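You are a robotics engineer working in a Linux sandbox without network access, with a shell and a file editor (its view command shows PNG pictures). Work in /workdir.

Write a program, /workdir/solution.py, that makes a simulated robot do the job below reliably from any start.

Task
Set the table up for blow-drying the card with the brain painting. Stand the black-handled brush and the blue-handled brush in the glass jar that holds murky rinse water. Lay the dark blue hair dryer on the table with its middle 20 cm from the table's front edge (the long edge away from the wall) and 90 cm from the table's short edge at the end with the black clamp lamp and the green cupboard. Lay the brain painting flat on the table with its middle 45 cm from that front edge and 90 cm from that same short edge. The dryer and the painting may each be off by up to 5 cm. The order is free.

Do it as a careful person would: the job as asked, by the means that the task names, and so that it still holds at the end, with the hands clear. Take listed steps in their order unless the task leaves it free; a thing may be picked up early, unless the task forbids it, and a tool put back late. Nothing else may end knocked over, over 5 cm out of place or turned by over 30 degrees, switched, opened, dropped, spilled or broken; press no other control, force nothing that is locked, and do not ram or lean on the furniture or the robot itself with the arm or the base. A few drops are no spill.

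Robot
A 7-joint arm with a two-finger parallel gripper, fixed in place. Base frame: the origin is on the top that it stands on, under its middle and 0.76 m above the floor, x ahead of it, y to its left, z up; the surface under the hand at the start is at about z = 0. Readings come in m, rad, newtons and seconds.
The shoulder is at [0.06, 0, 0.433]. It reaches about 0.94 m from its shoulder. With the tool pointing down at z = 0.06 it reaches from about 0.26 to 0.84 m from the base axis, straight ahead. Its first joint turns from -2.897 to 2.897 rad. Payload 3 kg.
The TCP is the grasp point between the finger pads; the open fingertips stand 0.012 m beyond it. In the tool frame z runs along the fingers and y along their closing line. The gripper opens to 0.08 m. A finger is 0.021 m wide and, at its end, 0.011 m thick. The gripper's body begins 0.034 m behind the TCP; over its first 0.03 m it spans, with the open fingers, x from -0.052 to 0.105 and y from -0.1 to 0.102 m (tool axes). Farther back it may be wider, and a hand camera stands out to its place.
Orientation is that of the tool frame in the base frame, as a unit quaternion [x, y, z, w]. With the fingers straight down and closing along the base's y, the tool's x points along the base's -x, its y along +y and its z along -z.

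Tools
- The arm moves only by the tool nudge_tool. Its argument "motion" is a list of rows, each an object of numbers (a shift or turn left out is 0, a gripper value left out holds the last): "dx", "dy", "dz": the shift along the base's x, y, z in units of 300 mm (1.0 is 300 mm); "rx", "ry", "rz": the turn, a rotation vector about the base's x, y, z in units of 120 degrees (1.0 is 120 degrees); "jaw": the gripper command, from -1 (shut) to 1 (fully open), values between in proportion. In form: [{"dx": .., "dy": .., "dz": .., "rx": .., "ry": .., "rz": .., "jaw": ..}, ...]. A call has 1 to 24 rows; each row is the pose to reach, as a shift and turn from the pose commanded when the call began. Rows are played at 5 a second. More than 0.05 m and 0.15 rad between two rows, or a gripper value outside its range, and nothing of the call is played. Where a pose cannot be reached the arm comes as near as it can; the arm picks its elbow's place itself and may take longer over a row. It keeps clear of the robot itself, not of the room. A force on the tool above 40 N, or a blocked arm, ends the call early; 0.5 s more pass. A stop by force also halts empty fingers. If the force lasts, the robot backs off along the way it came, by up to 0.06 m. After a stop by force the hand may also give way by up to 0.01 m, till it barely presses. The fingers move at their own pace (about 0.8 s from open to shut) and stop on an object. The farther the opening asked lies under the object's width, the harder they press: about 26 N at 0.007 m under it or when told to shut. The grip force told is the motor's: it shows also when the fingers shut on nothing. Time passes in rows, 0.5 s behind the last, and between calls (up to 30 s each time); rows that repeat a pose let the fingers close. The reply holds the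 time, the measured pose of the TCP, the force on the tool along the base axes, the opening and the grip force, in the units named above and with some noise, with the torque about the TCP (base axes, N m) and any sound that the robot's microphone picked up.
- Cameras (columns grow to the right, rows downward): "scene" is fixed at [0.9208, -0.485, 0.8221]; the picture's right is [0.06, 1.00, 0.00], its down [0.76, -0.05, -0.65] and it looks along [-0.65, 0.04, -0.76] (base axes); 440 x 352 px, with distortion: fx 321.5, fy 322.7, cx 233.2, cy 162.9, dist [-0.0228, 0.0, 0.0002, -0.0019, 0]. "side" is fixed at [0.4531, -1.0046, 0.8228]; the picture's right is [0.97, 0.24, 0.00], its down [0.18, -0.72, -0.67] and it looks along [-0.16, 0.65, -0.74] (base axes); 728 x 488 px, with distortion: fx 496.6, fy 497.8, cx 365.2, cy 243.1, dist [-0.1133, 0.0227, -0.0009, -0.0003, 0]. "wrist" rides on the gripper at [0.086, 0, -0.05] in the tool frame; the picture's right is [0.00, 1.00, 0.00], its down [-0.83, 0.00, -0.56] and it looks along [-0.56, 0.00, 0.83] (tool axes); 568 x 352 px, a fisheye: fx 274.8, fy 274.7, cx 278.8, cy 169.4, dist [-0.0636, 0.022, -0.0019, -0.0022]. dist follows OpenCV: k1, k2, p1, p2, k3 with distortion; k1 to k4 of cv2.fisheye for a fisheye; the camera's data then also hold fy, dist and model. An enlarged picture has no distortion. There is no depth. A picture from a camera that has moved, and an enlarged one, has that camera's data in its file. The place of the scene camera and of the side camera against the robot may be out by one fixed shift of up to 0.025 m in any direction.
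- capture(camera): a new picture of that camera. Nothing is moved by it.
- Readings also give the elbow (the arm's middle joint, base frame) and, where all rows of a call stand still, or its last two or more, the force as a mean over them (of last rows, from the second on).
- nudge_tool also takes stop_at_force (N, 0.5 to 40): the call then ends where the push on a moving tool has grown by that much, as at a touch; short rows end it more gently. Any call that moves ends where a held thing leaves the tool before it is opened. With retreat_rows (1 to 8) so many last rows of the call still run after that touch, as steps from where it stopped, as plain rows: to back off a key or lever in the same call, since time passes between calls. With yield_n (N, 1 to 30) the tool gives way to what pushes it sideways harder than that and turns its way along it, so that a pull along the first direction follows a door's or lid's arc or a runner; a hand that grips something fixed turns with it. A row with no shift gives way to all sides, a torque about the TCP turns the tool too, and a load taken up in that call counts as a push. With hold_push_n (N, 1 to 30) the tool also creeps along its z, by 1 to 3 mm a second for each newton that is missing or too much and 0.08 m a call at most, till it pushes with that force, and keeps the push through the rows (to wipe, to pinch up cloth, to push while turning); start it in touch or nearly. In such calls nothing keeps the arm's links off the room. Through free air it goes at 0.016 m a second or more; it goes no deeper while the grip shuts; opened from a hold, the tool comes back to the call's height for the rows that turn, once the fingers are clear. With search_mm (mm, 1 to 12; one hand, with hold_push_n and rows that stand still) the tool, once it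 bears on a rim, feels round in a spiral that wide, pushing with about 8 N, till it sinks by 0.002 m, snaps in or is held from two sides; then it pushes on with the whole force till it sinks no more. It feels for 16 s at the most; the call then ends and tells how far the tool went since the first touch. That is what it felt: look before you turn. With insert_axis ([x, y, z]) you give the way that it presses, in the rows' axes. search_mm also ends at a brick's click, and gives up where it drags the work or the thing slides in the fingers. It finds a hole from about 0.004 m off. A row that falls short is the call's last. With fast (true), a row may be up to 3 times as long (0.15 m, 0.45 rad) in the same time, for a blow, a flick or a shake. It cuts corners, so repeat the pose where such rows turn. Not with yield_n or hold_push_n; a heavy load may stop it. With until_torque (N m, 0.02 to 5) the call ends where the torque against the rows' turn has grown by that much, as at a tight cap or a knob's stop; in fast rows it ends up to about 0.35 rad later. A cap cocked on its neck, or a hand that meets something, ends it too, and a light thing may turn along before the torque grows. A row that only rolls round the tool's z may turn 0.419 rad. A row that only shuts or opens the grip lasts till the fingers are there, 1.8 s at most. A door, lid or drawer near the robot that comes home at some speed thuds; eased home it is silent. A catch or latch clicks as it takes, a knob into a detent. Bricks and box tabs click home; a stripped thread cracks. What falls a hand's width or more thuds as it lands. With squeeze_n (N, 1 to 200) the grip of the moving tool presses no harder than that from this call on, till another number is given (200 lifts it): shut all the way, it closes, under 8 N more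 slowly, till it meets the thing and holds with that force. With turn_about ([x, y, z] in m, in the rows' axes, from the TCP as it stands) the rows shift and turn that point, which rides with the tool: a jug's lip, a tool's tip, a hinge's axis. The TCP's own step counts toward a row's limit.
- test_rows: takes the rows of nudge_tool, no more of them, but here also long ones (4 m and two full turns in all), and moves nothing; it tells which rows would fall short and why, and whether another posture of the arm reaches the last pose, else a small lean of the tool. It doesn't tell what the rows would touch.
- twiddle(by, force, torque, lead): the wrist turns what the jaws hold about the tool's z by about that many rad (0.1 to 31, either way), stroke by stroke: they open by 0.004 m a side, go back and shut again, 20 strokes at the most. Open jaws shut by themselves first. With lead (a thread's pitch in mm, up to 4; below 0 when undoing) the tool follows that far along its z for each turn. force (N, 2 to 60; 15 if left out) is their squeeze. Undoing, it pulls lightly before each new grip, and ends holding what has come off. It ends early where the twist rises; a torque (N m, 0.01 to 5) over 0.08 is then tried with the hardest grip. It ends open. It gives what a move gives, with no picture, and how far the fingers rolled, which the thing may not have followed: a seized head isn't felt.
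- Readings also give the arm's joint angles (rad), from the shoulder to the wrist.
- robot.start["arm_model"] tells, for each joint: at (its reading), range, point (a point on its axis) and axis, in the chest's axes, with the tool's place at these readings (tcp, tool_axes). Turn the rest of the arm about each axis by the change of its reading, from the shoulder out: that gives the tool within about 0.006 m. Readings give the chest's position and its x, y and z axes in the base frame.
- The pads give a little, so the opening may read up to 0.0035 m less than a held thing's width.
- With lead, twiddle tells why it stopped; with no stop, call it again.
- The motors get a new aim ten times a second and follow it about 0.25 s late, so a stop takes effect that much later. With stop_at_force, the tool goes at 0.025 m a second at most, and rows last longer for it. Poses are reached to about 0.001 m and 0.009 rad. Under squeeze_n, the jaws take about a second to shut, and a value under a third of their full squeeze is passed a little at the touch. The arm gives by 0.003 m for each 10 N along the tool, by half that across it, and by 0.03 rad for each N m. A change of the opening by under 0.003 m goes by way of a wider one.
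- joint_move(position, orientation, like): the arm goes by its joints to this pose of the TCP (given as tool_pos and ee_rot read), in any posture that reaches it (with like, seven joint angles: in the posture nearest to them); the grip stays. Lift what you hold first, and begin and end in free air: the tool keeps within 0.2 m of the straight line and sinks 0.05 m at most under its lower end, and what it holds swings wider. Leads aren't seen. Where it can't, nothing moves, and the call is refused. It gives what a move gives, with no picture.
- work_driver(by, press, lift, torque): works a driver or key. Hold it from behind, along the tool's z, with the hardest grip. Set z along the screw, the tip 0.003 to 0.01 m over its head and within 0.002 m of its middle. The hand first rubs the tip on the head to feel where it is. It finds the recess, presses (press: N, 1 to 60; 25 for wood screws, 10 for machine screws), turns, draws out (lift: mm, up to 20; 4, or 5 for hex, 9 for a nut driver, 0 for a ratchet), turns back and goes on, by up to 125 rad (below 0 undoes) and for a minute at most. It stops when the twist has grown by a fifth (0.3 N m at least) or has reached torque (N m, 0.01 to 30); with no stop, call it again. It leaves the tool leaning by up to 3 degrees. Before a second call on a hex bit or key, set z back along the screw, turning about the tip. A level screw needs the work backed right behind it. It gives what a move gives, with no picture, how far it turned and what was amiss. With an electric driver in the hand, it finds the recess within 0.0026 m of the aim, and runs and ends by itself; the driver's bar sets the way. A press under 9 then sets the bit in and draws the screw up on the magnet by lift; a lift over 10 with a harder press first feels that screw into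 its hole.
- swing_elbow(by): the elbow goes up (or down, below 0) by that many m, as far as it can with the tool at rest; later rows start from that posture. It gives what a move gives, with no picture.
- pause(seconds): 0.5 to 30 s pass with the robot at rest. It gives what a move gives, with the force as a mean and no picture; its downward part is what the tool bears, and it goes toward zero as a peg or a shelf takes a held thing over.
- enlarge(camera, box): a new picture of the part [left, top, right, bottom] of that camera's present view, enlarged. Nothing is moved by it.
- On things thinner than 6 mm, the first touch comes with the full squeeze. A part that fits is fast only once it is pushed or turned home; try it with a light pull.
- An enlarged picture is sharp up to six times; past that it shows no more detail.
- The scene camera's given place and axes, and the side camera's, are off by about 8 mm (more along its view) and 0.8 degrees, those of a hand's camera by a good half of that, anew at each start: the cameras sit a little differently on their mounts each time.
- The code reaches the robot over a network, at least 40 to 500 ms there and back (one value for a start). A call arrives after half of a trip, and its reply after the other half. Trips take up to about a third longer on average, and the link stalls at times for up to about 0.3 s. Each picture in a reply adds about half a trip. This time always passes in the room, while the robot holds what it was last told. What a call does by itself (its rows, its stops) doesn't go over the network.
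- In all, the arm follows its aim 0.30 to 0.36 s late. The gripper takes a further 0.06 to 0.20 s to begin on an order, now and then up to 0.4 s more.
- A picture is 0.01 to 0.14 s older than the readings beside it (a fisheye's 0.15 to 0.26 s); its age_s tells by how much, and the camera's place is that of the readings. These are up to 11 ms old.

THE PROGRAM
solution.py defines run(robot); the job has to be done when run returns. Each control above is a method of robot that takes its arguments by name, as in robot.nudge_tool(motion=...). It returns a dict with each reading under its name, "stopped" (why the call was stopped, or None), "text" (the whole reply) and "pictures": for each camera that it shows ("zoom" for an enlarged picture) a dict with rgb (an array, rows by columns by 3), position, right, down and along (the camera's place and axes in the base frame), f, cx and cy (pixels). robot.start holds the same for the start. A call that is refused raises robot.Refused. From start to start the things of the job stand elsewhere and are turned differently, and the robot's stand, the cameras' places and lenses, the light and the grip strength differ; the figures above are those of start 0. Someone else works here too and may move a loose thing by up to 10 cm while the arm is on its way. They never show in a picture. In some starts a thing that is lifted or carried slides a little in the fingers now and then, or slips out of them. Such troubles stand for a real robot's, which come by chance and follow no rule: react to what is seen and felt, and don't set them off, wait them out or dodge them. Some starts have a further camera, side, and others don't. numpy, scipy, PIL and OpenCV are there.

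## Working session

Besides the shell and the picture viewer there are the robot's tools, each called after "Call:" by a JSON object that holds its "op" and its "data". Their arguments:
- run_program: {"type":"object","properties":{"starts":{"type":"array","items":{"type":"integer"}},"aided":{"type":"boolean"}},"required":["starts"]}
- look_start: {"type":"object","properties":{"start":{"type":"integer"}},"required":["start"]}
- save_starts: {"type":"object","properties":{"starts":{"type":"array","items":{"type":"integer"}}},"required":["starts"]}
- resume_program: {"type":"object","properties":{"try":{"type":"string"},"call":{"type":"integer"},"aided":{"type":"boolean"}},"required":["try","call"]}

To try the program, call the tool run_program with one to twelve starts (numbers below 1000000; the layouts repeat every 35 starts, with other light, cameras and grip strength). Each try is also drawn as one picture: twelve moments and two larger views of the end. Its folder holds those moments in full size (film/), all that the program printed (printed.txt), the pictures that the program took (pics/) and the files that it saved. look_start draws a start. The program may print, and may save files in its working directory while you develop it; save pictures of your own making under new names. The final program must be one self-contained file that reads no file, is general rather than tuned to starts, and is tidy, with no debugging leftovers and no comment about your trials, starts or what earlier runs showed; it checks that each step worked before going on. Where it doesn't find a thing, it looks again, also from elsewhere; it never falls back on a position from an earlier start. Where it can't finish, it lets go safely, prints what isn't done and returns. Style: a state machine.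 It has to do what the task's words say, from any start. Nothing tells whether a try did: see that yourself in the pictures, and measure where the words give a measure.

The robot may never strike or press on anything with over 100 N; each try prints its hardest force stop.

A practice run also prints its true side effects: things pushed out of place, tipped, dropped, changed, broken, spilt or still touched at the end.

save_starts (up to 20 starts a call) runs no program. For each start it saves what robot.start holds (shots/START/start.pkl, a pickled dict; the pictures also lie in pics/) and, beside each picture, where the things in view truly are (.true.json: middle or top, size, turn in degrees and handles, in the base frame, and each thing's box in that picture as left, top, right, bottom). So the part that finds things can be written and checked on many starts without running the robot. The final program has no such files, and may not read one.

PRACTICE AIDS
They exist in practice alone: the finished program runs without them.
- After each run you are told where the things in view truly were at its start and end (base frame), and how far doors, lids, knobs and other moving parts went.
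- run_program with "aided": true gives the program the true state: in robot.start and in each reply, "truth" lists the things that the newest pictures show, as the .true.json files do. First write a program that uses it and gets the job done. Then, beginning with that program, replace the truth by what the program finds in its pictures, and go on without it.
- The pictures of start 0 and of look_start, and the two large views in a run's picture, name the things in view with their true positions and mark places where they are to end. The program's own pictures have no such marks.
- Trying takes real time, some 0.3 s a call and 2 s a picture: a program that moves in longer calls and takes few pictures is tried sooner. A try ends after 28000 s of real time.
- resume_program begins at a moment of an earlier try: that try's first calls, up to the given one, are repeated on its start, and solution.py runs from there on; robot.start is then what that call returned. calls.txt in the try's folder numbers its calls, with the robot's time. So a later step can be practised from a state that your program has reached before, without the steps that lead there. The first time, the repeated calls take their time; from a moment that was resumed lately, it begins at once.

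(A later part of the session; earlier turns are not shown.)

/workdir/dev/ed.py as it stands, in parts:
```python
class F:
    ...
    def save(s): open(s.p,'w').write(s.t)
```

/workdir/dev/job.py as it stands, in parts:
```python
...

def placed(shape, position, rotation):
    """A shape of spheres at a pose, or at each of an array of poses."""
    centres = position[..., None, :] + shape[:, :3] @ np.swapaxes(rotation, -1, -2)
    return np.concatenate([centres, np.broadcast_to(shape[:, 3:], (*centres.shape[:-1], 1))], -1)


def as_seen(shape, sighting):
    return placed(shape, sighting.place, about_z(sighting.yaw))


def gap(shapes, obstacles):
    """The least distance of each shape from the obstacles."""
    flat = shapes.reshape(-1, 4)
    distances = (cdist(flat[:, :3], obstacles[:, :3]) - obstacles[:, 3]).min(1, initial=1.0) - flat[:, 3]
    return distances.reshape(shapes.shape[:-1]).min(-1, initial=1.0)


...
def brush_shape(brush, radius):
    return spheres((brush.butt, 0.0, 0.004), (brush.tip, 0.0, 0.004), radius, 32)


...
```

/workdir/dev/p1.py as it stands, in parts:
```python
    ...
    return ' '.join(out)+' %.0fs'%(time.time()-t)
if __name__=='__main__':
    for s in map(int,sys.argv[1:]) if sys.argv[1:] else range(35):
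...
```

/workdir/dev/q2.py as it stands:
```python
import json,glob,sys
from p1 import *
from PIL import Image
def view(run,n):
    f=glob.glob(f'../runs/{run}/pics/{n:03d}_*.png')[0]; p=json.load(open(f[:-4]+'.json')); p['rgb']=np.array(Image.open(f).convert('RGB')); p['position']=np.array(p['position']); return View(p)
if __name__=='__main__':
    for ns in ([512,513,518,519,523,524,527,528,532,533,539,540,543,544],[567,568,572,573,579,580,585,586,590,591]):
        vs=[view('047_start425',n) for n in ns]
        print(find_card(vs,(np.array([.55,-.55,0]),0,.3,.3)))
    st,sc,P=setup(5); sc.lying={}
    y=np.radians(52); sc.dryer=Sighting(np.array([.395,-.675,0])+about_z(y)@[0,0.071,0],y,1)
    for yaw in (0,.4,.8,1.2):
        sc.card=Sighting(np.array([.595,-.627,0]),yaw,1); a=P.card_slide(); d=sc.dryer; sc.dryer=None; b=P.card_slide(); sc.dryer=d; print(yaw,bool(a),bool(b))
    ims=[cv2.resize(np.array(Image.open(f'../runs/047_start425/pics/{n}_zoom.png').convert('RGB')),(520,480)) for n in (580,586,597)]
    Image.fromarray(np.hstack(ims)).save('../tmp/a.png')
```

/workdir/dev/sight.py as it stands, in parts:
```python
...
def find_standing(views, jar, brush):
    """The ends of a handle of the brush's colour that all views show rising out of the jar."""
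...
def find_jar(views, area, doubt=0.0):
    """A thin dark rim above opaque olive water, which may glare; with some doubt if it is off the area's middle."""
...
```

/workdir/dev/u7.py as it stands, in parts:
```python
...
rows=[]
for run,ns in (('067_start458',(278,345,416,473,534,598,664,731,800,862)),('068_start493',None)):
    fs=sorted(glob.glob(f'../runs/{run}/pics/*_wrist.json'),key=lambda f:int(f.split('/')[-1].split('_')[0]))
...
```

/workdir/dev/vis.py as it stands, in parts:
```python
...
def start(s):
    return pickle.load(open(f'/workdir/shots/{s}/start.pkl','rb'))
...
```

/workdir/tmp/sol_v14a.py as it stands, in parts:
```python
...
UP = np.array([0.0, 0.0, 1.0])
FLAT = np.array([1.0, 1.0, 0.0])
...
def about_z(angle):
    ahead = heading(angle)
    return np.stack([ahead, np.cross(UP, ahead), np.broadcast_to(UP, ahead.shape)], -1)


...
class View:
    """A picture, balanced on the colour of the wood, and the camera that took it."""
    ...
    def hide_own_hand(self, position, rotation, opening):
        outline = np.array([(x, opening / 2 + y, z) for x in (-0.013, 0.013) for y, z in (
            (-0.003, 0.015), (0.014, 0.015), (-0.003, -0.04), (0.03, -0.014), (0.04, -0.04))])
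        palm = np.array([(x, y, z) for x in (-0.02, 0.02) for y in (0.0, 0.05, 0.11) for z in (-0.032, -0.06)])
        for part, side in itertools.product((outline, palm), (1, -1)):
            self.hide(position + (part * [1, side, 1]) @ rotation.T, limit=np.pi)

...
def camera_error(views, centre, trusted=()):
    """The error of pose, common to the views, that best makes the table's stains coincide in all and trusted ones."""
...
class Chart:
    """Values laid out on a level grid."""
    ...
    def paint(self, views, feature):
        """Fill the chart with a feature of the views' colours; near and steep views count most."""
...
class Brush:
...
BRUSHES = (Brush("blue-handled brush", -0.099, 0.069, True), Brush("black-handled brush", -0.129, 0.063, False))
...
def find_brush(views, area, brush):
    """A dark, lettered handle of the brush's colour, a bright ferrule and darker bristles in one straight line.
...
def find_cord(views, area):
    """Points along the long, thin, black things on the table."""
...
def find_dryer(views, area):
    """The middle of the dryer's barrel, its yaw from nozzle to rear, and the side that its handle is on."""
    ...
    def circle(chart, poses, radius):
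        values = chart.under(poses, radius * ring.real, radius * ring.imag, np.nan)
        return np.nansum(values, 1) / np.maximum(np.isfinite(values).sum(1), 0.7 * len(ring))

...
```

```bash
cd /workdir/dev; sed -n 95,345p sight.py
```

```text
        else:
            a, b = x / np.maximum(z, 0.01), y / np.maximum(z, 0.01)
            if k is not None:
                square = np.minimum(a * a + b * b, 2.0)
                scale = 1 + square * (k[0] + square * (k[1] + square * k[4]))
                a, b = (a * scale + 2 * k[2] * a * b + k[3] * (square + 2 * a * a),
                        b * scale + 2 * k[3] * a * b + k[2] * (square + 2 * b * b))
        pixels = np.stack([lens["cx"] + lens["f"] * a, lens["cy"] + lens.get("fy", lens["f"]) * b], -1)
        pixels[angle > limit] = UNSEEN
        return pixels.astype(np.float32)

    def sample(self, image, points):
        """The values of an image, laid over the picture, at a table of points; NaN where they are not in it."""
        return cv2.remap(image, self.pixels(points), None, cv2.INTER_LINEAR, borderValue=(np.nan,) * 3)

    def colours(self, points):
        return self.sample(self.rgb, points)


def shade(colours):
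    """Logarithmic brightness, zero for bare wood."""
    return np.log((colours.mean(-1) + 15) / (WOOD.mean() + 15)).astype(np.float32)


def smooth(image, sigma):
    """Gaussian blur that leaves out, and keeps, the unseen pixels."""
    seen = np.isfinite(image).astype(np.float32)
    blurred = cv2.GaussianBlur(np.nan_to_num(image), (0, 0), sigma) / (cv2.GaussianBlur(seen, (0, 0), sigma) + 1e-6)
    return np.where(seen > 0, blurred, np.nan).astype(np.float32)


def camera_error(views, centre, trusted=()):
    """The error of pose, common to the views, that best makes the table's stains coincide in all and trusted ones."""
    step, half = 0.002, 0.45
    grid = plane(centre, 0.0, half, half, step)
    everyone = [*views, *trusted]
    maps = [shade(view.colours(grid)) for view in everyone]
    inside = [cv2.erode(np.isfinite(image).astype(np.uint8), np.ones((25, 25))) for image in maps]
    maps = [np.nan_to_num(128 + 400 * (smooth(image, 1) - smooth(image, 6)), nan=128).clip(0, 255).astype(np.uint8)
            for image in maps]
    matches = []
    for a, b in itertools.combinations(range(len(everyone)), 2):
        marks = cv2.goodFeaturesToTrack(maps[a], 150, 0.02, 10, mask=inside[a] & inside[b])
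        if a >= len(views) or marks is None:
            continue
        found, tracked, residue = cv2.calcOpticalFlowPyrLK(maps[a], maps[b], marks, None, winSize=(21, 21), maxLevel=3)
        good = (tracked[:, 0] > 0) & (residue[:, 0] < 13) & (np.linalg.norm(found - marks, axis=-1)[:, 0] < 30)
        matches += [((a, b), np.column_stack([pair * step, [0, 0]])) for pair in np.hstack([marks, found])[good]]
    if len(matches) < 60:
        return None
    seen_by, stains = (np.array(column) for column in zip(*matches))
    places, axes = (np.array([getattr(view, name) for view in everyone])[seen_by] for name in ("place", "axes"))
    rays = np.einsum("npij,npj->npi", axes, grid[0, 0] + stains - places)
    suspect = seen_by[..., None] < len(views)

    def gaps(error):
        origin = places + suspect * (error[:3] @ axes)
        turned = np.where(suspect, rays @ Rotation.from_rotvec(error[3:]).as_matrix(), rays)
        ray = np.einsum("npi,npij->npj", turned, axes)
        hit = origin - ray * (origin[..., 2:] / ray[..., 2:])
        return np.append((hit[:, 0] - hit[:, 1])[:, :2], 0.1 * error)

    fit = least_squares(gaps, np.zeros(6))
    for scale in (0.01, 0.003, 0.001):
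        fit = least_squares(gaps, fit.x, loss="cauchy", f_scale=scale)
    return fit.x if np.median(np.abs(fit.fun)) < 0.001 else None


def ramp(value, zero, one):
    return np.clip((value - zero) / (one - zero), 0.0, 1.0)


def average(values, axis=-1, unseen=0.0):
    """Mean of the seen values; `unseen` where there are none."""
    seen = np.isfinite(values).sum(axis)
    return np.where(seen > 0, np.nansum(values, axis) / np.maximum(seen, 1), unseen)


class Chart:
    """Values laid out on a level grid."""

    def __init__(self, area, height, step):
        centre, self.yaw, half_length, half_width = area
        self.step = step
        self.grid = plane(centre * FLAT + height * UP, self.yaw, half_length, half_width, step)
        self.map = np.full(self.grid.shape[:2], np.nan, np.float32)

    def paint(self, views, feature):
        """Fill the chart with a feature of the views' colours; near and steep views count most."""
        total, weights = 0.0, 0.0
        for view in views:
            values = feature(view.colours(self.grid))
            rays = view.place - self.grid
            detail = view.lens["f"] * rays[..., 2] ** 2 / np.linalg.norm(rays, axis=-1) ** 3
            weight = np.isfinite(values) * detail ** 2
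            total, weights = total + weight * np.nan_to_num(values), weights + weight
        self.map[weights > 0] = (total / (weights + 1e-9))[weights > 0]
        return self

    def under(self, poses, x, y, unseen=0.0):
        """The values at the points (x, y) of a thing's own frame, for each of its poses (x, y, yaw)."""
        origin = (poses[:, :2] - self.grid[0, 0, :2]) @ about_z(self.yaw)[:2, :2]
        turn = np.exp(1j * (poses[:, 2:] - self.yaw))
        at = ((origin[:, :1] + 1j * origin[:, 1:] + turn * (x + 1j * y)) / self.step).astype(np.complex64)
        values = cv2.remap(self.map, at.real.copy(), at.imag.copy(), cv2.INTER_LINEAR, borderValue=np.nan)
        return np.where(np.isnan(values), np.float32(unseen), values)

    def ridge(self, poses, x):
        """How far the values on a thing's axis stand out from those a brush's width to either side."""
        left, right = (self.under(poses, x, side) for side in (-0.008, 0.008))
        return self.under(poses, x, 0.0) - 0.7 * np.maximum(left, right) - 0.3 * np.minimum(left, right)


@dataclass
class Sighting:
    place: np.ndarray
    yaw: float
    score: float
    side: int = 1


def best_fit(score, trials, steps):
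    """The best of the trials, refined on ever finer grids, and its score."""
    scores = np.concatenate([score(trials[i:i + 8000]) for i in range(0, len(trials), 8000)])
    best = trials[np.argsort(-scores)[:np.clip(len(trials) // 400, 20, 300)]]
    steps = np.array(list(itertools.product((0, -1, 1), repeat=len(steps)))) * steps
    for scale in (1, 1, 0.5, 0.5, 0.25, 0.25, 0.12):
        trials = best[:, None] + scale * steps
        scores = score(trials.reshape(-1, best.shape[1])).reshape(len(best), -1)
        best = trials[np.arange(len(best)), scores.argmax(1)]
    return best[scores.max(1).argmax()], scores.max()


def best_pose(score, seeds, yaws, shift, turn, least):
    """The pose on the table that scores best, if it scores at least so much."""
    if not len(seeds):
        return None
    poses = np.column_stack([np.repeat(seeds, len(yaws), 0), np.tile(yaws, len(seeds))])
    (x, y, yaw), best = best_fit(score, poses, (shift, shift, turn))
    return Sighting(np.array([x, y, 0.0]), wrap(yaw), best) if best >= least else None


@dataclass(frozen=True)
class Brush:
    """A brush's ends are measured towards its bristles, from a point of its handle just behind the ferrule."""
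    name: str
    butt: float
    tip: float
    blue: bool

    @property
    def length(self):
        return self.tip - self.butt

    def resembles(self, tint):
        return ramp(tint, 0.1, 0.5) if self.blue else ramp(tint, 0.5, 0.15)


BRUSHES = (Brush("blue-handled brush", -0.099, 0.069, True), Brush("black-handled brush", -0.129, 0.063, False))
FERRULE = (0.015, 0.049)
BARREL_X = np.array([-0.113, -0.08, -0.05, -0.03, -0.01, 0.01, 0.03, 0.08, 0.105, 0.12])
BARREL_RADIUS = np.array([0.019, 0.0225, 0.026, 0.03, 0.036, 0.0405, 0.043, 0.045, 0.043, 0.03])
BARREL_HEIGHT = 0.0445
DRYER_HANDLE = np.array([[0.047, -0.03, -0.004], [0.068, -0.145, -0.03]])
JAR_RADIUS, JAR_MOUTH, JAR_HEIGHT, WATER_HEIGHT = 0.04, 0.035, 0.105, 0.057
CARD_SIDE = 0.10


def lacquer(colours):
    """Black or navy lacquer, with its lettering and highlights rubbed out; shadows on the wood stay brown."""
    plain = cv2.morphologyEx(np.nan_to_num(colours, nan=255.0), cv2.MORPH_OPEN, np.ones((5, 5)))
    red, blue = plain[..., 0], plain[..., 2]
    return ramp(red + 2.2 * np.maximum(red - blue, 0), 115, 65) + 0 * colours[..., 0]


def navy(colours):
    red, green, blue = np.moveaxis(colours, -1, 0)
    return ramp(blue - np.maximum(red, green), 3, 14)


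def grey(colours):
    red, green, blue = np.moveaxis(colours, -1, 0)
    return ramp(np.abs(red - blue - 0.08 * colours.mean(-1)) + np.abs(2 * green - red - blue), 35, 12)


def metal(colours):
    red, _, blue = np.moveaxis(colours, -1, 0)
    return ramp(blue, 72, 115) * ramp(np.abs(red - blue - 12), 40, 25)


def murk(colours):
    red, green, blue = np.moveaxis(colours + 1, -1, 0)
    return ramp(red / green, 1.29, 1.22) * ramp(green / blue, 1.0, 1.06)


def thin_line(colours, depth=0.3):
    level = shade(colours)
    closed = cv2.morphologyEx(np.nan_to_num(level), cv2.MORPH_CLOSE, np.ones((5, 5)))
    return ramp(closed - level, 0.03, depth)


def find_brush(views, area, brush):
    """A dark, lettered handle of the brush's colour, a bright ferrule and darker bristles in one straight line.

    The score is a weighted product of cues, so that glare or a stain that spoils one of them does not hide the brush.
    """
    dark, tinted, bright, level = (Chart(area, 0.004, 0.00125).paint(views, feature)
                                   for feature in (lacquer, navy if brush.blue else grey, metal, shade))
    shaft = np.linspace(brush.butt + 0.008, FERRULE[0] - 0.003, 16)
    lettered = (shaft > -0.06) & (shaft < -0.015)
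    ferrule = np.linspace(FERRULE[0] + 0.002, FERRULE[1] - 0.002, 6)
    bristles = np.linspace(FERRULE[1] + 0.004, brush.tip - 0.006, 2)
    offsets = np.array([0.004, 0.007])

    def match(poses):
        joints = [level.under(poses, end + inward * offsets, 0.0) - level.under(poses, end - inward * offsets, 0.0)
                  for end, inward in zip(FERRULE, (1, -1))]
        cues = ((0.55, dark.under(poses, shaft[~lettered], 0.0)),
                (0.5, tinted.under(poses, shaft[~lettered], 0.0)),
                (0.45, tinted.ridge(poses, shaft[~lettered])),
                (0.25, 1 - np.abs(dark.under(poses, shaft, 0.003) - dark.under(poses, shaft, -0.003))),
                (0.12, bright.ridge(poses, shaft[lettered]).clip(0)),
                (0.3, bright.ridge(poses, ferrule)),
                (0.3, 1 - dark.under(poses, ferrule, 0.0)),
                (0.28, np.min(joints, 0) / 0.8),
                (0.25, ramp(-level.ridge(poses, bristles), -0.1, 0.5)))
        return np.prod([(0.13 + 0.87 * cue.mean(1).clip(0, 1)) ** weight for weight, cue in cues], 0)

    handles = dark.map * tinted.map
    lines = (handles - smooth(handles, 5) > 0.15) & (handles > 0.4)
    seeds = dark.grid[::3, ::3, :2][lines[::3, ::3]]
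    return best_pose(match, seeds, np.radians(np.arange(0, 360, 4)), 0.002, 0.03, least=0.38)


def find_cord(views, area):
    """Points along the long, thin, black things on the table."""
    dark = Chart(area, 0.005, 0.002).paint(views, lambda colours: ramp(colours.max(-1), 75, 45))
    disc = cv2.getStructuringElement(cv2.MORPH_ELLIPSE, (9, 9))
    thin = cv2.morphologyEx(np.nan_to_num(dark.map), cv2.MORPH_TOPHAT, disc)
    ends = np.round(9 * heading(CIRCLE[:12])[:, :2]).astype(int)
    strokes = [cv2.line(np.zeros((19, 19), np.uint8), (9 + end).tolist(), (9 - end).tolist(), 1) for end in ends]
    lines = np.max([cv2.morphologyEx(thin, cv2.MORPH_OPEN, stroke) for stroke in strokes], 0) > 0.45
    _, labels, boxes, _ = cv2.connectedComponentsWithStats(cv2.dilate(lines.astype(np.uint8), np.ones((3, 3))))
    lines &= np.hypot(boxes[:, 2], boxes[:, 3])[labels] * dark.step > 0.075
    return dark.grid[::2, ::2][lines[::2, ::2]]


def on_and_beside(view, image, rows):
    """An image's values at straight rows of points in space, and a brush's width to their sides."""
    across = 0.007 * unit(np.cross(rows[:, -1] - rows[:, 0], rows[:, 0] - view.place))[:, None]
    left, middle, right = (view.sample(image, rows + side * across) for side in (-1, 0, 1))
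```

```bash
cd /workdir/dev; cat p1.py | head -40; cat > u8.py <<'E'
from q2 import *
import job as J, re, os
def pics(run):
    fs=sorted(glob.glob(f'../runs/{run}/pics/*.json'),key=lambda f:(int(os.path.basename(f).split('_')[0]),f))
    out=[]
    for f in fs:
        n,k=os.path.basename(f)[:-5].split('_'); out.append((int(n),k,f))
    return out
def load(f,err=np.zeros(6)):
    p=json.load(open(f)); p['rgb']=np.array(Image.open(f[:-5]+'.png').convert('RGB')); p['position']=np.array(p['position']); return p
T=np.array([[0,1,0],[-.829,0,-.559],[-.559,0,.829]]).T
def develop(f,err,fw=None):
    p=load(f); v=View(p,err)
    q=load(fw) if fw else p
    R=np.array([q['right'],q['down'],q['along']]).T@T.T
    v.hide_own_hand(q['position']-R@J.CAMERA,R,0.08); return v
def calib(run):
    P=[f for n,k,f in pics(run) if k=='wrist' and n>0][:5]
    c=np.mean([load(f)['position'] for f in P],0)*FLAT
    return camera_error([develop(f,np.zeros(6)) for f in P],c)
def surveys(run):
    P=pics(run); groups=[]; cur=[]
    i=0
    while i<len(P)-1:
        if P[i][1]=='wrist' and P[i+1][1]=='zoom' and P[i+1][0]==P[i][0]+1 and P[i][0]>0:
            cur.append((P[i],P[i+1])); i+=2
        else:
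            if len(cur)>=5: groups.append(cur)
            cur=[]; i+=1
    return groups
if __name__=='__main__':
    tiles=[]
    for run,ks in (('067_start458',(2,3,4,6,8,10)),('068_start493',(0,3,4,5))):
        err=calib(run); print(run,err,len(surveys(run)))
        for k in ks:
            g=surveys(run)[k][:5]
            close=[develop(z[2],err,w[2]) for w,z in g]
            area=(np.array([0.24,-0.64,0]),-np.pi/4,0.2,0.2)
            cord=find_cord(close,area); b=find_brush(close,area,BRUSHES[0])
            if not b: print('none'); continue
            c=b.place+0.004*UP
            ch=[Chart((c,0.,0.12,0.12),0.004,0.001).paint(close,lambda col,i=i:col[...,i]).map for i in range(3)]
            im=np.nan_to_num(np.stack(ch,-1)).clip(0,255).astype('u1').copy()
            d=J.gap(np.pad(cord,((0,0),(0,1)))[:,None],J.as_seen(J.brush_shape(BRUSHES[0],0.0),b))
            for p,e in zip(cord,d):
                x,y=(((p-c)[:2]+0.12)/0.001).round().astype(int)
                cv2.circle(im,(int(x),int(y)),1,(0,255,0) if e>0.012 else (255,255,0) if e>0.006 else (255,0,0),-1)
            im=im[::-1].copy(); cv2.putText(im,f'{run[-3:]} {g[0][0][0]}',(3,14),0,.5,(255,255,255)); tiles.append(im)
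    while len(tiles)%5: tiles.append(tiles[0]*0)
    Image.fromarray(np.vstack([np.hstack(tiles[i:i+5]) for i in range(0,len(tiles),5)])).save('../tmp/a.png')
E
python3 u8.py
```

```text
# planner on true layouts
import sys; sys.path.insert(0,'/workdir/dev')
from job import *
import vis,time,types
np.set_printoptions(precision=2,suppress=True,linewidth=200)
NAMES={'round brush':BRUSHES[0],'flat brush':BRUSHES[1]}
def true_scene(T,table):
    sc=Scene(); sc.table=table
    c=lambda n:np.array(T[n]['centre'])*FLAT
    sc.jar=Sighting(c('rinse water jar'),0,1)
    y=np.radians(T['hair dryer']['yaw']); sc.dryer=Sighting(c('hair dryer')+about_z(y)@[0,0.071,0],y,1)
    k=np.array(T['brain painting']['corners']); sc.card=Sighting(c('brain painting'),np.arctan2(*(k[1]-k[0])[1::-1]),1)
    for n,b in NAMES.items():
        y=np.radians(T[n]['yaw']); sc.lying[b]=Sighting(c(n)-(b.tip+b.butt)/2*heading(y),y,1)
    return sc
def setup(s):
    st=vis.start(s); o,a,u,v=vis.frame(s)
    sc=true_scene(vis.things(s),Table(np.array([*o,0]),a))
    arm=Arm(types.SimpleNamespace(start=st))
    return st,sc,Planner(Kinematics(st),arm,sc)
def simulate(s,st,sc,P):
    out=[]; t=time.time(); cam=np.array(st['pictures']['scene']['position'])
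    for it in range(8):
        for b in list(sc.lying):
            p=P.brush_grasp(b)
            if p: break
        else: p=None
        if p:
            seen=sc.lying.pop(b); _,_,skew,reach=p.choice; d=heading(seen.yaw+skew)
            h=Hold(b,b.length-reach,d@p.rotations[-1])
            K=P.kinematics; at=p.positions[1].copy(); P.arm.opening=0.005
            if gap(placed(h.sweep(),at,p.rotations[1]),sc.jar_spheres())<0.02: at[2]=JAR_HEIGHT+h.ahead+0.06; out.append('RISE')
            j,ok=K.solve(at[None],p.rotations[1:2],p.joints[None]); P.arm.joints=j[0]
            if not ok[0] or P.clearance(j,0.005,sc.obstacles())[0]<0.01: out.append('BADRISE')
            q=P.insertion(h,sc.jar.place,cam)
            out.append('%s f%d t%d s%d e%d'%(b.name[:4],p.choice[0],round(np.degrees(p.choice[1])),round(np.degrees(skew)),reach*1000))
            if q is None: out.append('NOINS'); continue
            try: r=len(P.route(q.joints,h))
            except Failure: r='NOROUTE'
            out.append('b%d l%d d%d r%s;'%(np.degrees(abs(wrap(q.choice[0]-np.arctan2(*(cam-sc.jar.place)[1::-1])))),round(np.degrees(q.choice[1])),q.choice[3]*1000,r))
067_start458 [ 0.  0.  0.  0. -0. -0.] 15
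068_start493 [ 0.    0.   -0.01  0.    0.01  0.01] 10
```

View /workdir/tmp/a.png

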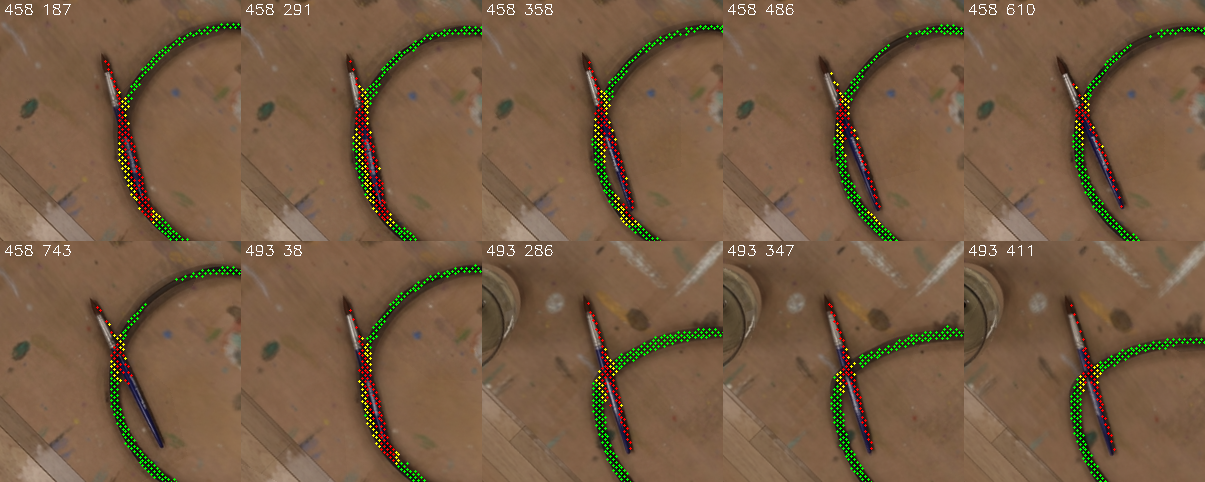

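```bash
cd /workdir/dev; cat > seq.sh <<'E'
#!/bin/bash
awk '{printf "%s%s", ($4=="nudge_tool"?"N":($4=="joint_move"?"j":($4=="capture"?"c":($4=="enlarge"?"e":($4=="pause"?".":"?"))))), (NR%100==0?"  ("$1" "$2")\n":"")}' ../runs/$1/calls.txt; echo
E
chmod +x seq.sh; ./seq.sh 068_start517; ./seq.sh 068_start486; cat > u9.py <<'E'
from u8 import *
run=sys.argv[1]
for n,k,f in pics(run):
    p=json.load(open(f))
    if k=='wrist' and p['position'][2]<0.31 or k=='zoom' and p['position'][2]>0.6: print(n,k,np.round(p['position'],2),end='; ')
E
python3 u9.py 068_start517; echo; python3 u9.py 068_start486
```

```text
NNj.cjj.cjj.cj.cj.cj.cjj.cjj.cej.cejjjjjj.cejj.cejjj.cejj.cej.ejj.ejj.ejj.cNNNNNNNNNjj.cejj.cejjjjjj  (100 160.3)
.cejj.cejjjjjj.cejj.cej.ejj.ejj.ejjj.cNNNNNNNjjjjN.eN.eNNNNj.ejj.ejj.ejjjj.cNNNNNNjjjjN.eN.eNNNNjjjj  (200 345.2)
.ejj.ejj.ejj.cNNNNNNNNjj.cejj.cejjjjjj.cejj.cejjjjjj.cejj.cejj.ejj.ejjj.ejj.cNNNNNNNjj.cejj.cejj.cej  (300 513.6)
j.cejj.cejj.cej.ejj.ejj.ejj.cNNNNNNNjj.cejj.cejj.cejj.cejjjj.cejj.cej.ejjjj.ejj.ej.cNNNNNNNNNNjjj.ce  (400 688.0)
jj.cejj.cej.cejj.cejj.cej.ejjj.ejj.ejj.cNNNNNNNNNNj.cejjj.cejj.cej.cejjjj.cejjj.cejj.ejjjj.ejj.ej.cN  (500 841.6)
NNNNNN.cjj.cejj.cejj.cejj.cejjj.cejj.cej.ejj.ejjjjjj.e
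jj.cjj.cjj.cj.cj.cj.cjj.cjj.cej.cejjjjjj.cejj.cejjj.cejj.cejj.ejj.ejj.ejj.cNNNNNNjjjjN.eN.eNNNNjjj.e  (100 173.6)
jj.ejj.eNNj.cejj.cejjjjjj.cejj.cejjjj.cejj.cejj.ejj.ejj.ejj.cNNNNNNNNNjjjj.cej.cejj.cejj.cejjj.cejjj  (200 343.3)
.cejj.ejj.ejj.ejj.cNNNNNNjNNj.cejj.cejj.cejj.cejj.cejj.cejj.ejj.ejj.ejj.cNNNNNNNNNNjj.cejj.cejjjjjj.  (300 517.4)
cejj.cejj.cejj.cejj.ejj.ejjjj.ejj.cNNNNNNjjjjN.eN.eNNNNjj.ejj.ejjjj.ejj.cjj.cejjNNNNNNNNj.cejj.cejj.  (400 704.2)
cej.cejjjj.cej.cejj.ejj.ejjj.ejjjj.cNNNNNNNNNNj.cejj.cejj.cejjjj.cejj.cejjj.cej.ejj.ejj.ejj.cNNNNNNN  (500 884.5)
.cjj.cejj.cejjjjjj.cej.cejjjj.cej.cejj.ejj.ejj.e
92 wrist [ 0.21 -0.58  0.21]; 166 wrist [ 0.3  -0.78  0.18]; 182 zoom [-0.19 -0.91  0.71]; 186 zoom [-0.19 -0.91  0.71]; 209 wrist [ 0.33 -0.37  0.21]; 224 zoom [-0.19 -0.91  0.71]; 227 zoom [-0.19 -0.91  0.71]; 251 wrist [ 0.54 -0.5   0.26]; 319 wrist [ 0.5  -0.52  0.26]; 374 wrist [ 0.54 -0.5   0.26]; 432 wrist [ 0.62 -0.62  0.28]; 490 wrist [ 0.52 -0.47  0.26]; 551 wrist [ 0.54 -0.23  0.2 ]; 561 wrist [ 0.56 -0.41  0.2 ]; 
92 wrist [ 0.21 -0.45  0.21]; 109 zoom [ 0.86 -0.22  0.95]; 113 zoom [ 0.86 -0.22  0.95]; 192 wrist [ 0.42 -0.79  0.27]; 255 wrist [ 0.41 -0.6   0.21]; 313 wrist [ 0.38 -0.56  0.21]; 379 wrist [ 0.16 -0.75  0.18]; 393 zoom [ 0.86 -0.22  0.95]; 396 zoom [ 0.86 -0.22  0.95]; 420 wrist [ 0.51 -0.39  0.22]; 485 wrist [ 0.54 -0.41  0.26]; 545 wrist [ 0.54 -0.24  0.2 ]; 554 wrist [ 0.56 -0.41  0.2 ]; 
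```

View /workdir/runs/068_start517/film.png

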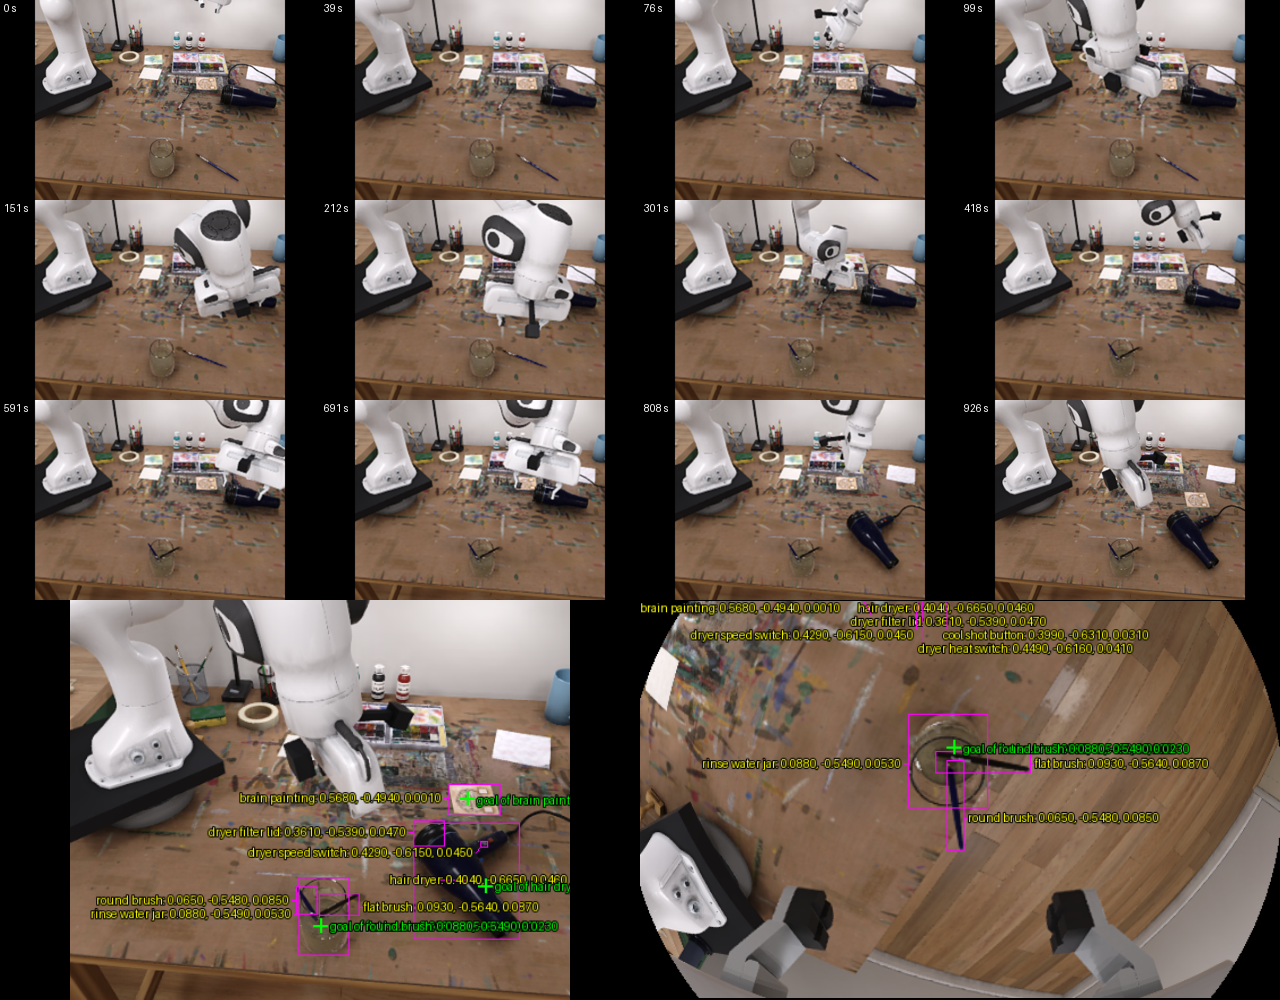

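```bash
cd /workdir/dev; cat > u10.py <<'E'
from u8 import *
def im(run,n,size):
    f=glob.glob(f'../runs/{run}/pics/{n:03d}_*.png')[0]; a=cv2.resize(np.array(Image.open(f).convert('RGB')),size); cv2.putText(a,str(n),(3,14),0,.5,(255,255,0)); return a
if __name__=='__main__':
    a=np.hstack([im('068_start517',n,(426,264)) for n in (251,319,374)])
    b=np.hstack([im('068_start517',n,(426,264)) for n in (432,490)]+[im('068_start486',192,(426,264))])
    print([ (n,k) for n,k,f in pics('068_start486') if 100<n<140])
    c=np.hstack([im('068_start486',n,(639,600)) for n in (109,113)])
    Image.fromarray(np.vstack([a,b,c])).save('../tmp/a.png')
E
python3 u10.py
```

```text
[(109, 'zoom'), (113, 'zoom'), (123, 'zoom'), (128, 'zoom'), (132, 'zoom'), (138, 'wrist'), (139, 'zoom')]
```

View /workdir/tmp/a.png

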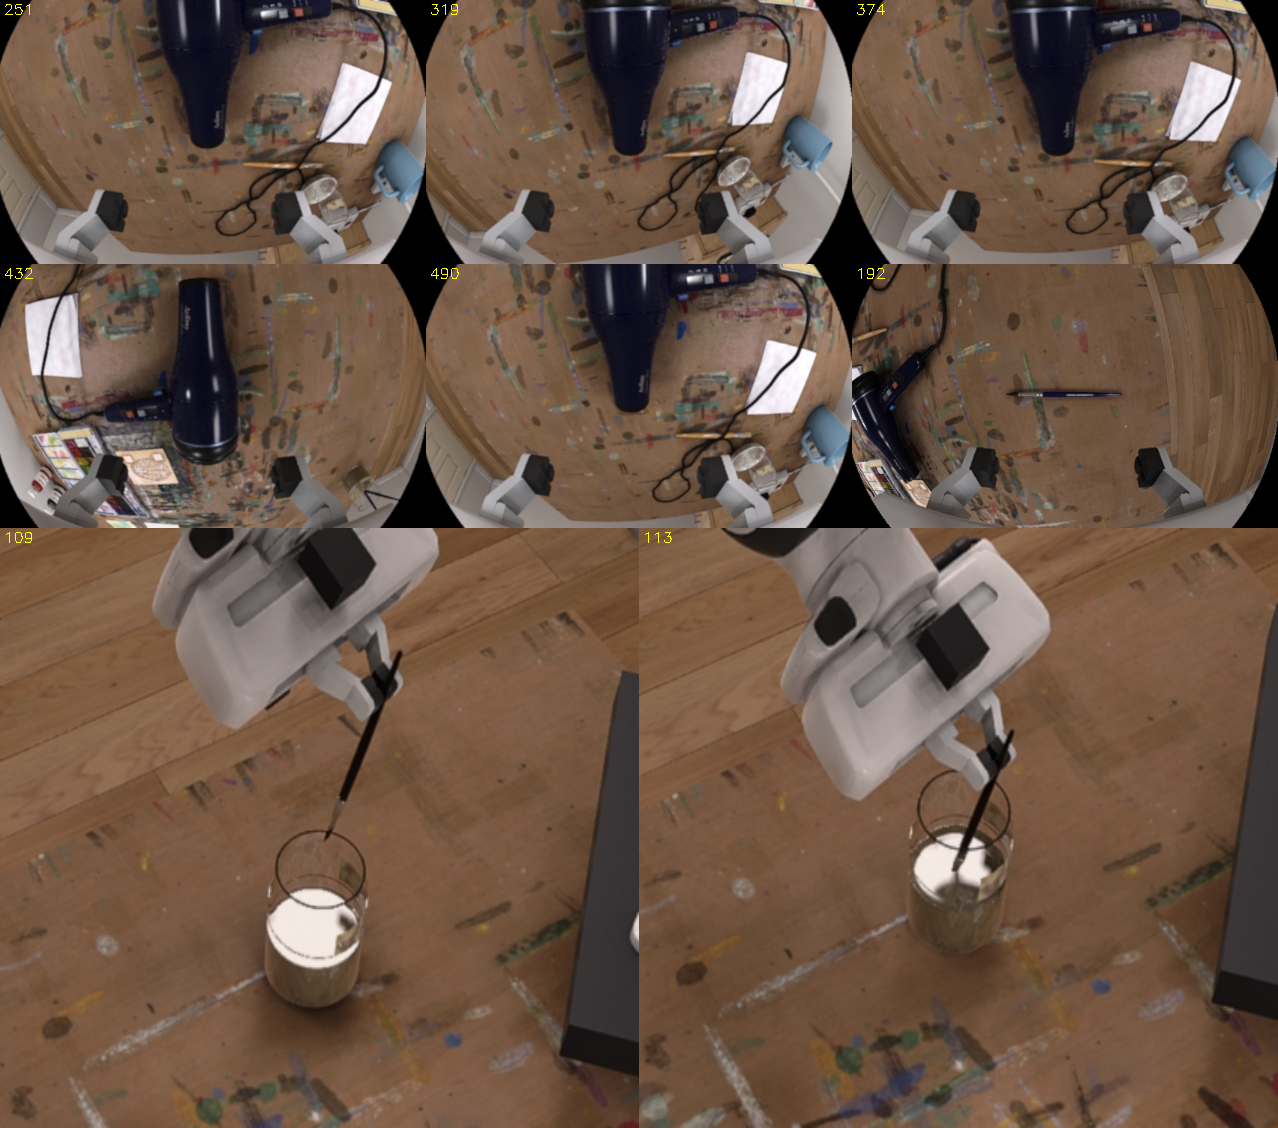

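```bash
cd /workdir/dev; sed -n '/^def on_and_beside/,/^def find_dryer/p' sight.py; cat > u11.py <<'E'
from u10 import *
run='068_start486'
P=pics(run)
print([(n,k) for n,k,f in P if 130<n<260 and k=='zoom'])
Image.fromarray(np.vstack([np.hstack([im(run,n,(426,390)) for n in ns]) for ns in ((123,128,132),)])).save('../tmp/a.png')
err=calib(run)
vs=[View(load(f),err) for n,k,f in P if n in (123,128,132)]
j=find_jar(vs,(np.array([.073,-.337,0]),0,.16,.16)); print(j)
for b in BRUSHES: print(b.name,find_standing(vs,j.place,b))
E
python3 u11.py
```

```text
def on_and_beside(view, image, rows):
    """An image's values at straight rows of points in space, and a brush's width to their sides."""
    across = 0.007 * unit(np.cross(rows[:, -1] - rows[:, 0], rows[:, 0] - view.place))[:, None]
    left, middle, right = (view.sample(image, rows + side * across) for side in (-1, 0, 1))
    return middle, 0.7 * np.fmax(left, right) + 0.3 * np.fmin(left, right)


def find_held(view, grip, axes, brush, ahead):
    """How far a held brush has swung from the first axis towards the second, and how far its tip is from the grip.

    Where the handle is in front of something dark, only its hue, the ferrule and the bristles tell.
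    """
    dark, blue, bright = lacquer(view.rgb), navy(view.rgb), metal(view.rgb)
    x = np.arange(brush.butt - 0.026, brush.tip - 0.003, 0.004)
    handle, ferrule, bristles = (np.digitize(x, (brush.butt, *FERRULE)) == part for part in (1, 2, 3))

    def match(trials):
        swing, offset, slide = trials.T
        along = (x - brush.tip + ahead + slide[:, None])[..., None] * (heading(swing)[:, None, :2] @ axes)
        rows = grip + offset[:, None, None] * axes[1] + along
        on, beside = on_and_beside(view, dark, rows)
        hue, shine = (np.subtract(*on_and_beside(view, image, rows)).clip(0) for image in (blue, bright))
        line = on - beside
        evidence = np.select([handle, ferrule, bristles],
                             [np.fmax(line, hue * brush.blue) + on - 1, shine - line.clip(0), line.clip(0)],
                             default=-line.clip(0))
        oddness = 0.1 * np.abs(swing) + 0.1 * (offset / 0.006) ** 2 + np.abs(slide)
        return np.nansum(evidence, 1) / handle.sum() - oddness

    trials = itertools.product(span(1.2, 0.03), span(0.006, 0.003), np.arange(0.02, brush.length, 0.008) - ahead)
    (swing, _, slide), score = best_fit(match, np.array(list(trials)), (0.015, 0.0015, 0.004))
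    return (swing, ahead + slide) if score > 0.2 else None


def find_standing(views, jar, brush):
    """The ends of a handle of the brush's colour that all views show rising out of the jar."""
    maps = [(view, lacquer(view.rgb), cv2.dilate(np.nan_to_num(navy(view.rgb)), np.ones((3, 3)))) for view in views]

    def axis(trials):
        foot = jar + np.column_stack([trials[:, :2], np.full(len(trials), 0.008)])
        return foot, unit(jar + np.column_stack([trials[:, 2:], np.full(len(trials), JAR_HEIGHT)]) - foot)

    def match(trials):
        foot, direction = axis(trials)
        handles = foot[:, None] + np.linspace(0.08, brush.length - 0.01, 12)[:, None] * direction[:, None]
        on, beside = np.stack([average(np.array(on_and_beside(view, dark, handles))) for view, dark, _ in maps], 1)
        tint = np.median([average(view.sample(blue, handles)) for view, _, blue in maps], 0)
        inside = np.linalg.norm(trials.reshape(-1, 2, 2), axis=-1).max(1) < JAR_MOUTH
        return inside * on.min(0) ** 2 * (on - beside).mean(0) * brush.resembles(tint)

    feet, mouths = (plane(0.0, 0.0, JAR_MOUTH, JAR_MOUTH, step)[..., :2].reshape(-1, 2) for step in (0.011, 0.003))
    trials = np.hstack([np.repeat(feet, len(mouths), 0), np.tile(mouths, (len(feet), 1))])
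    best, score = best_fit(match, trials, (0.006, 0.006, 0.002, 0.002))
    (foot,), (direction,) = axis(best[None])
    return np.array([foot, foot + brush.length * direction]) if score > 0.2 else None


def find_dryer(views, area):
[(132, 'zoom'), (139, 'zoom'), (145, 'zoom'), (155, 'zoom'), (160, 'zoom'), (168, 'zoom'), (174, 'zoom'), (178, 'zoom'), (183, 'zoom'), (187, 'zoom'), (210, 'zoom'), (214, 'zoom'), (219, 'zoom'), (225, 'zoom'), (231, 'zoom'), (238, 'zoom'), (242, 'zoom'), (246, 'zoom'), (251, 'zoom')]
Sighting(place=array([ 0.07, -0.34,  0.  ]), yaw=np.float64(0.0), score=np.float64(0.6328314940134685), side=1)
blue-handled brush None
black-handled brush None
```

View /workdir/tmp/a.png

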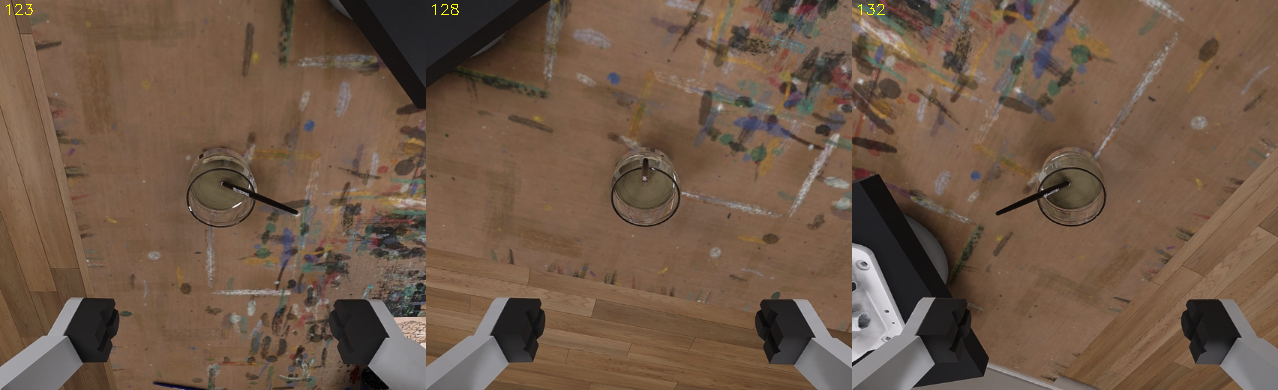

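```bash
cd /workdir/dev; cat > u12.py <<'E'
from u10 import *
run='068_start517'
err=calib(run); P=pics(run)
np.set_printoptions(precision=3,suppress=True)
for n in (251,319,374,432,490):
    f=[f for m,k,f in P if m==n][0]; q=load(f)
    R=np.array([q['right'],q['down'],q['along']]).T@T.T; pos=q['position']-R@J.CAMERA; g=pos+0.16*R[:,2]
    prev=[(m,k,f) for m,k,f in P if m<n]
    pairs=[(a,b) for a,b in zip(prev,prev[1:]) if a[1]=='wrist' and b[1]=='zoom' and b[0]==a[0]+1]
    w,z=pairs[-1]
    d=find_dryer([develop(w[2],err),develop(z[2],err,w[2])],(np.array([.6,-.52,0]),0,.28,.28))
    A=about_z(d.yaw)
    print(n,d.place,np.degrees(d.yaw).round(),'grip',(g-d.place)@A,'z',R[:,2]@A,'x',R[:,0]@A, 'reach',np.linalg.norm(g-[.06,0,.433]).round(3))
L=[l.split() for l in open(f'../runs/{run}/calls.txt')]
for i,l in enumerate(L):
    if l[3]=='capture' and L[i+1][3]=='nudge_tool':
        j=i+1
        while L[j][3]=='nudge_tool': j+=1
        print(l[0],l[1],[round(float(L[k][1])-float(L[k-1][1]),1) for k in range(i+1,j)])
E
python3 u12.py
```

```text
251 [ 0.568 -0.546  0.   ] 126.0 grip [-0.032 -0.     0.048] z [-0.002  0.004 -1.   ] x [ 1.    -0.007 -0.002] reach 0.868
319 [ 0.578 -0.557  0.   ] 125.0 grip [-0.016  0.002  0.053] z [-0.007 -0.208 -0.978] x [ 1.     0.001 -0.007] reach 0.864
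374 [ 0.579 -0.555  0.   ] 125.0 grip [-0.016 -0.     0.053] z [-0.008 -0.001 -1.   ] x [ 1.     0.    -0.008] reach 0.864
432 [ 0.58  -0.558  0.   ] 126.0 grip [-0.03   0.001  0.054] z [-0.173  0.003 -0.985] x [-0.985  0.009  0.173] reach 0.878
490 [ 0.546 -0.52   0.   ] 123.0 grip [-0.032  0.     0.049] z [-0.004 -0.001 -1.   ] x [ 1.    -0.    -0.004] reach 0.837
75 113.2 [1.9, 1.8, 6.0, 3.3, 1.6, 1.6, 2.4, 3.0, 2.0]
138 216.8 [2.0, 2.1, 5.9, 3.9, 2.0, 2.5, 3.1]
176 291.2 [2.4, 1.8, 6.0, 3.3, 2.0, 2.6]
214 366.9 [1.7, 7.7, 1.6, 2.7, 1.6, 2.4, 2.3, 2.0]
277 473.5 [1.6, 7.6, 1.6, 1.6, 2.6, 2.6, 1.4]
329 562.9 [1.6, 7.7, 1.6, 1.3, 2.5, 2.6, 1.4]
384 655.5 [2.6, 7.6, 1.8, 1.4, 2.3, 1.4, 1.4, 1.4, 2.9, 2.4]
440 743.1 [1.6, 7.6, 1.8, 2.2, 2.9, 2.2, 2.5, 3.2, 1.6, 2.4]
499 839.8 [1.8, 1.4, 6.4, 3.7, 5.6, 2.2, 1.4]
```

```bash
cd /workdir; cat > solution.py <<'E'
def run(robot):
    print(robot.start["opening"], robot.start["grasp_force"], robot.start["tool_pos"], robot.start["force"])
    r = robot.pause(seconds=1.0)
    print(r["opening"], r["grasp_force"])
E
```

```text
(no output)
```

Call:
{"op": "resume_program", "data": {"try": "068_start517", "call": 280}}

```text
start 517: the program ran to its end; ended at 484 s after 1 calls; force stops 0; side effects: dryer is still touched; picture: runs/069_start517/film.png
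truly, at the start (base frame, m): flat brush middle [0.4, -0.339, 0.004], turned -158.0 degrees; rinse water jar middle [0.088, -0.549, 0.053], turned -173.0 degrees; round brush middle [0.228, -0.665, 0.004], turned 101.0 degrees; hair dryer middle [0.627, -0.506, 0.046], turned 128.0 degrees; work table front strip top [0.265, -0.654, 0.0], turned -45.0 degrees; brain painting middle [0.553, -0.32, 0.001]; paint-stained table middle top [0.438, -0.368, 0.0], turned -45.0 degrees; white lamp head middle [0.846, -0.311, 0.442], turned to -0.0 degrees (shut -25.0, open 40.0); black lamp head middle [0.442, -0.039, 0.422], turned to -0.0 degrees (shut -25.0, open 40.0); bottle cap middle [0.781, -0.067, 0.099], turned -44.0 degrees; bottle cap middle [0.728, -0.014, 0.099], turned -30.0 degrees; viridian paint pan middle [0.623, -0.228, 0.008], turned -43.0 degrees; turquoise paint pan middle [0.647, -0.202, 0.008], turned -43.0 degrees; olive green paint pan middle [0.641, -0.245, 0.008], turned -43.0 degrees; lime green paint pan middle [0.665, -0.219, 0.008], turned -43.0 degrees; yellow ochre paint pan middle [0.659, -0.262, 0.008], turned -43.0 degrees
truly, at the end (base frame, m): flat brush middle [0.095, -0.564, 0.087], turned 100.0 degrees; rinse water jar middle [0.088, -0.549, 0.053], turned -173.0 degrees; round brush middle [0.065, -0.547, 0.086], turned 0.0 degrees; hair dryer middle [0.641, -0.516, 0.046], turned 132.0 degrees; work table front strip top [0.265, -0.654, 0.0], turned -45.0 degrees; brain painting middle [0.553, -0.32, 0.001]; paint-stained table middle top [0.438, -0.368, 0.0], turned -45.0 degrees; dryer speed switch middle [0.614, -0.467, 0.045], slid to -0.0 (shut 0.0, open 0.016); dryer filter lid middle [0.513, -0.479, 0.047], turned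 to -0.0 degrees (shut 0.0, open 110.0); dryer heat switch middle [0.627, -0.451, 0.041], slid to 0.016 (shut 0.0, open 0.016); stiff bristle brush middle [0.806, -0.621, 0.006], turned 29.0 degrees; paper towel middle [0.831, -0.451, 0.002]; sponge strip middle [0.715, -0.308, 0.01]; white paint pan middle [0.695, -0.295, 0.008], turned -43.0 degrees; dryer cord middle [0.866, -0.684, 0.014]; sepia paint pan middle [0.677, -0.279, 0.008], turned -43.0 degrees
truly, parts that move: white lamp head turns from -25 (shut) to 40 (open) degrees: -0 at the start, -0 to -0 on the way, -0 at the end; black lamp head turns from -25 (shut) to 40 (open) degrees: -0 at the start, -0 to -0 on the way, -0 at the end; dryer heat switch slides from 0 (shut) to 16 (open) mm: 16 at the start, 16 to 16 on the way, 16 at the end; dryer speed switch slides from 0 (shut) to 16 (open) mm: -0 at the start, -0 to -0 on the way, -0 at the end; dryer filter lid turns from 0 (shut) to 110 (open) degrees: -0 at the start, -0 to -0 on the way, -0 at the end
0.0787 43.3 [0.5867, -0.5697, 0.0524] [-0.5, 0.1, -0.1]
0.0787 42.9
```

```bash
cd /workdir; cp tmp/sol_v14.py solution.py; md5sum solution.py
```

```text
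66893b05ba7facb31d90483fb415a84a  solution.py
```

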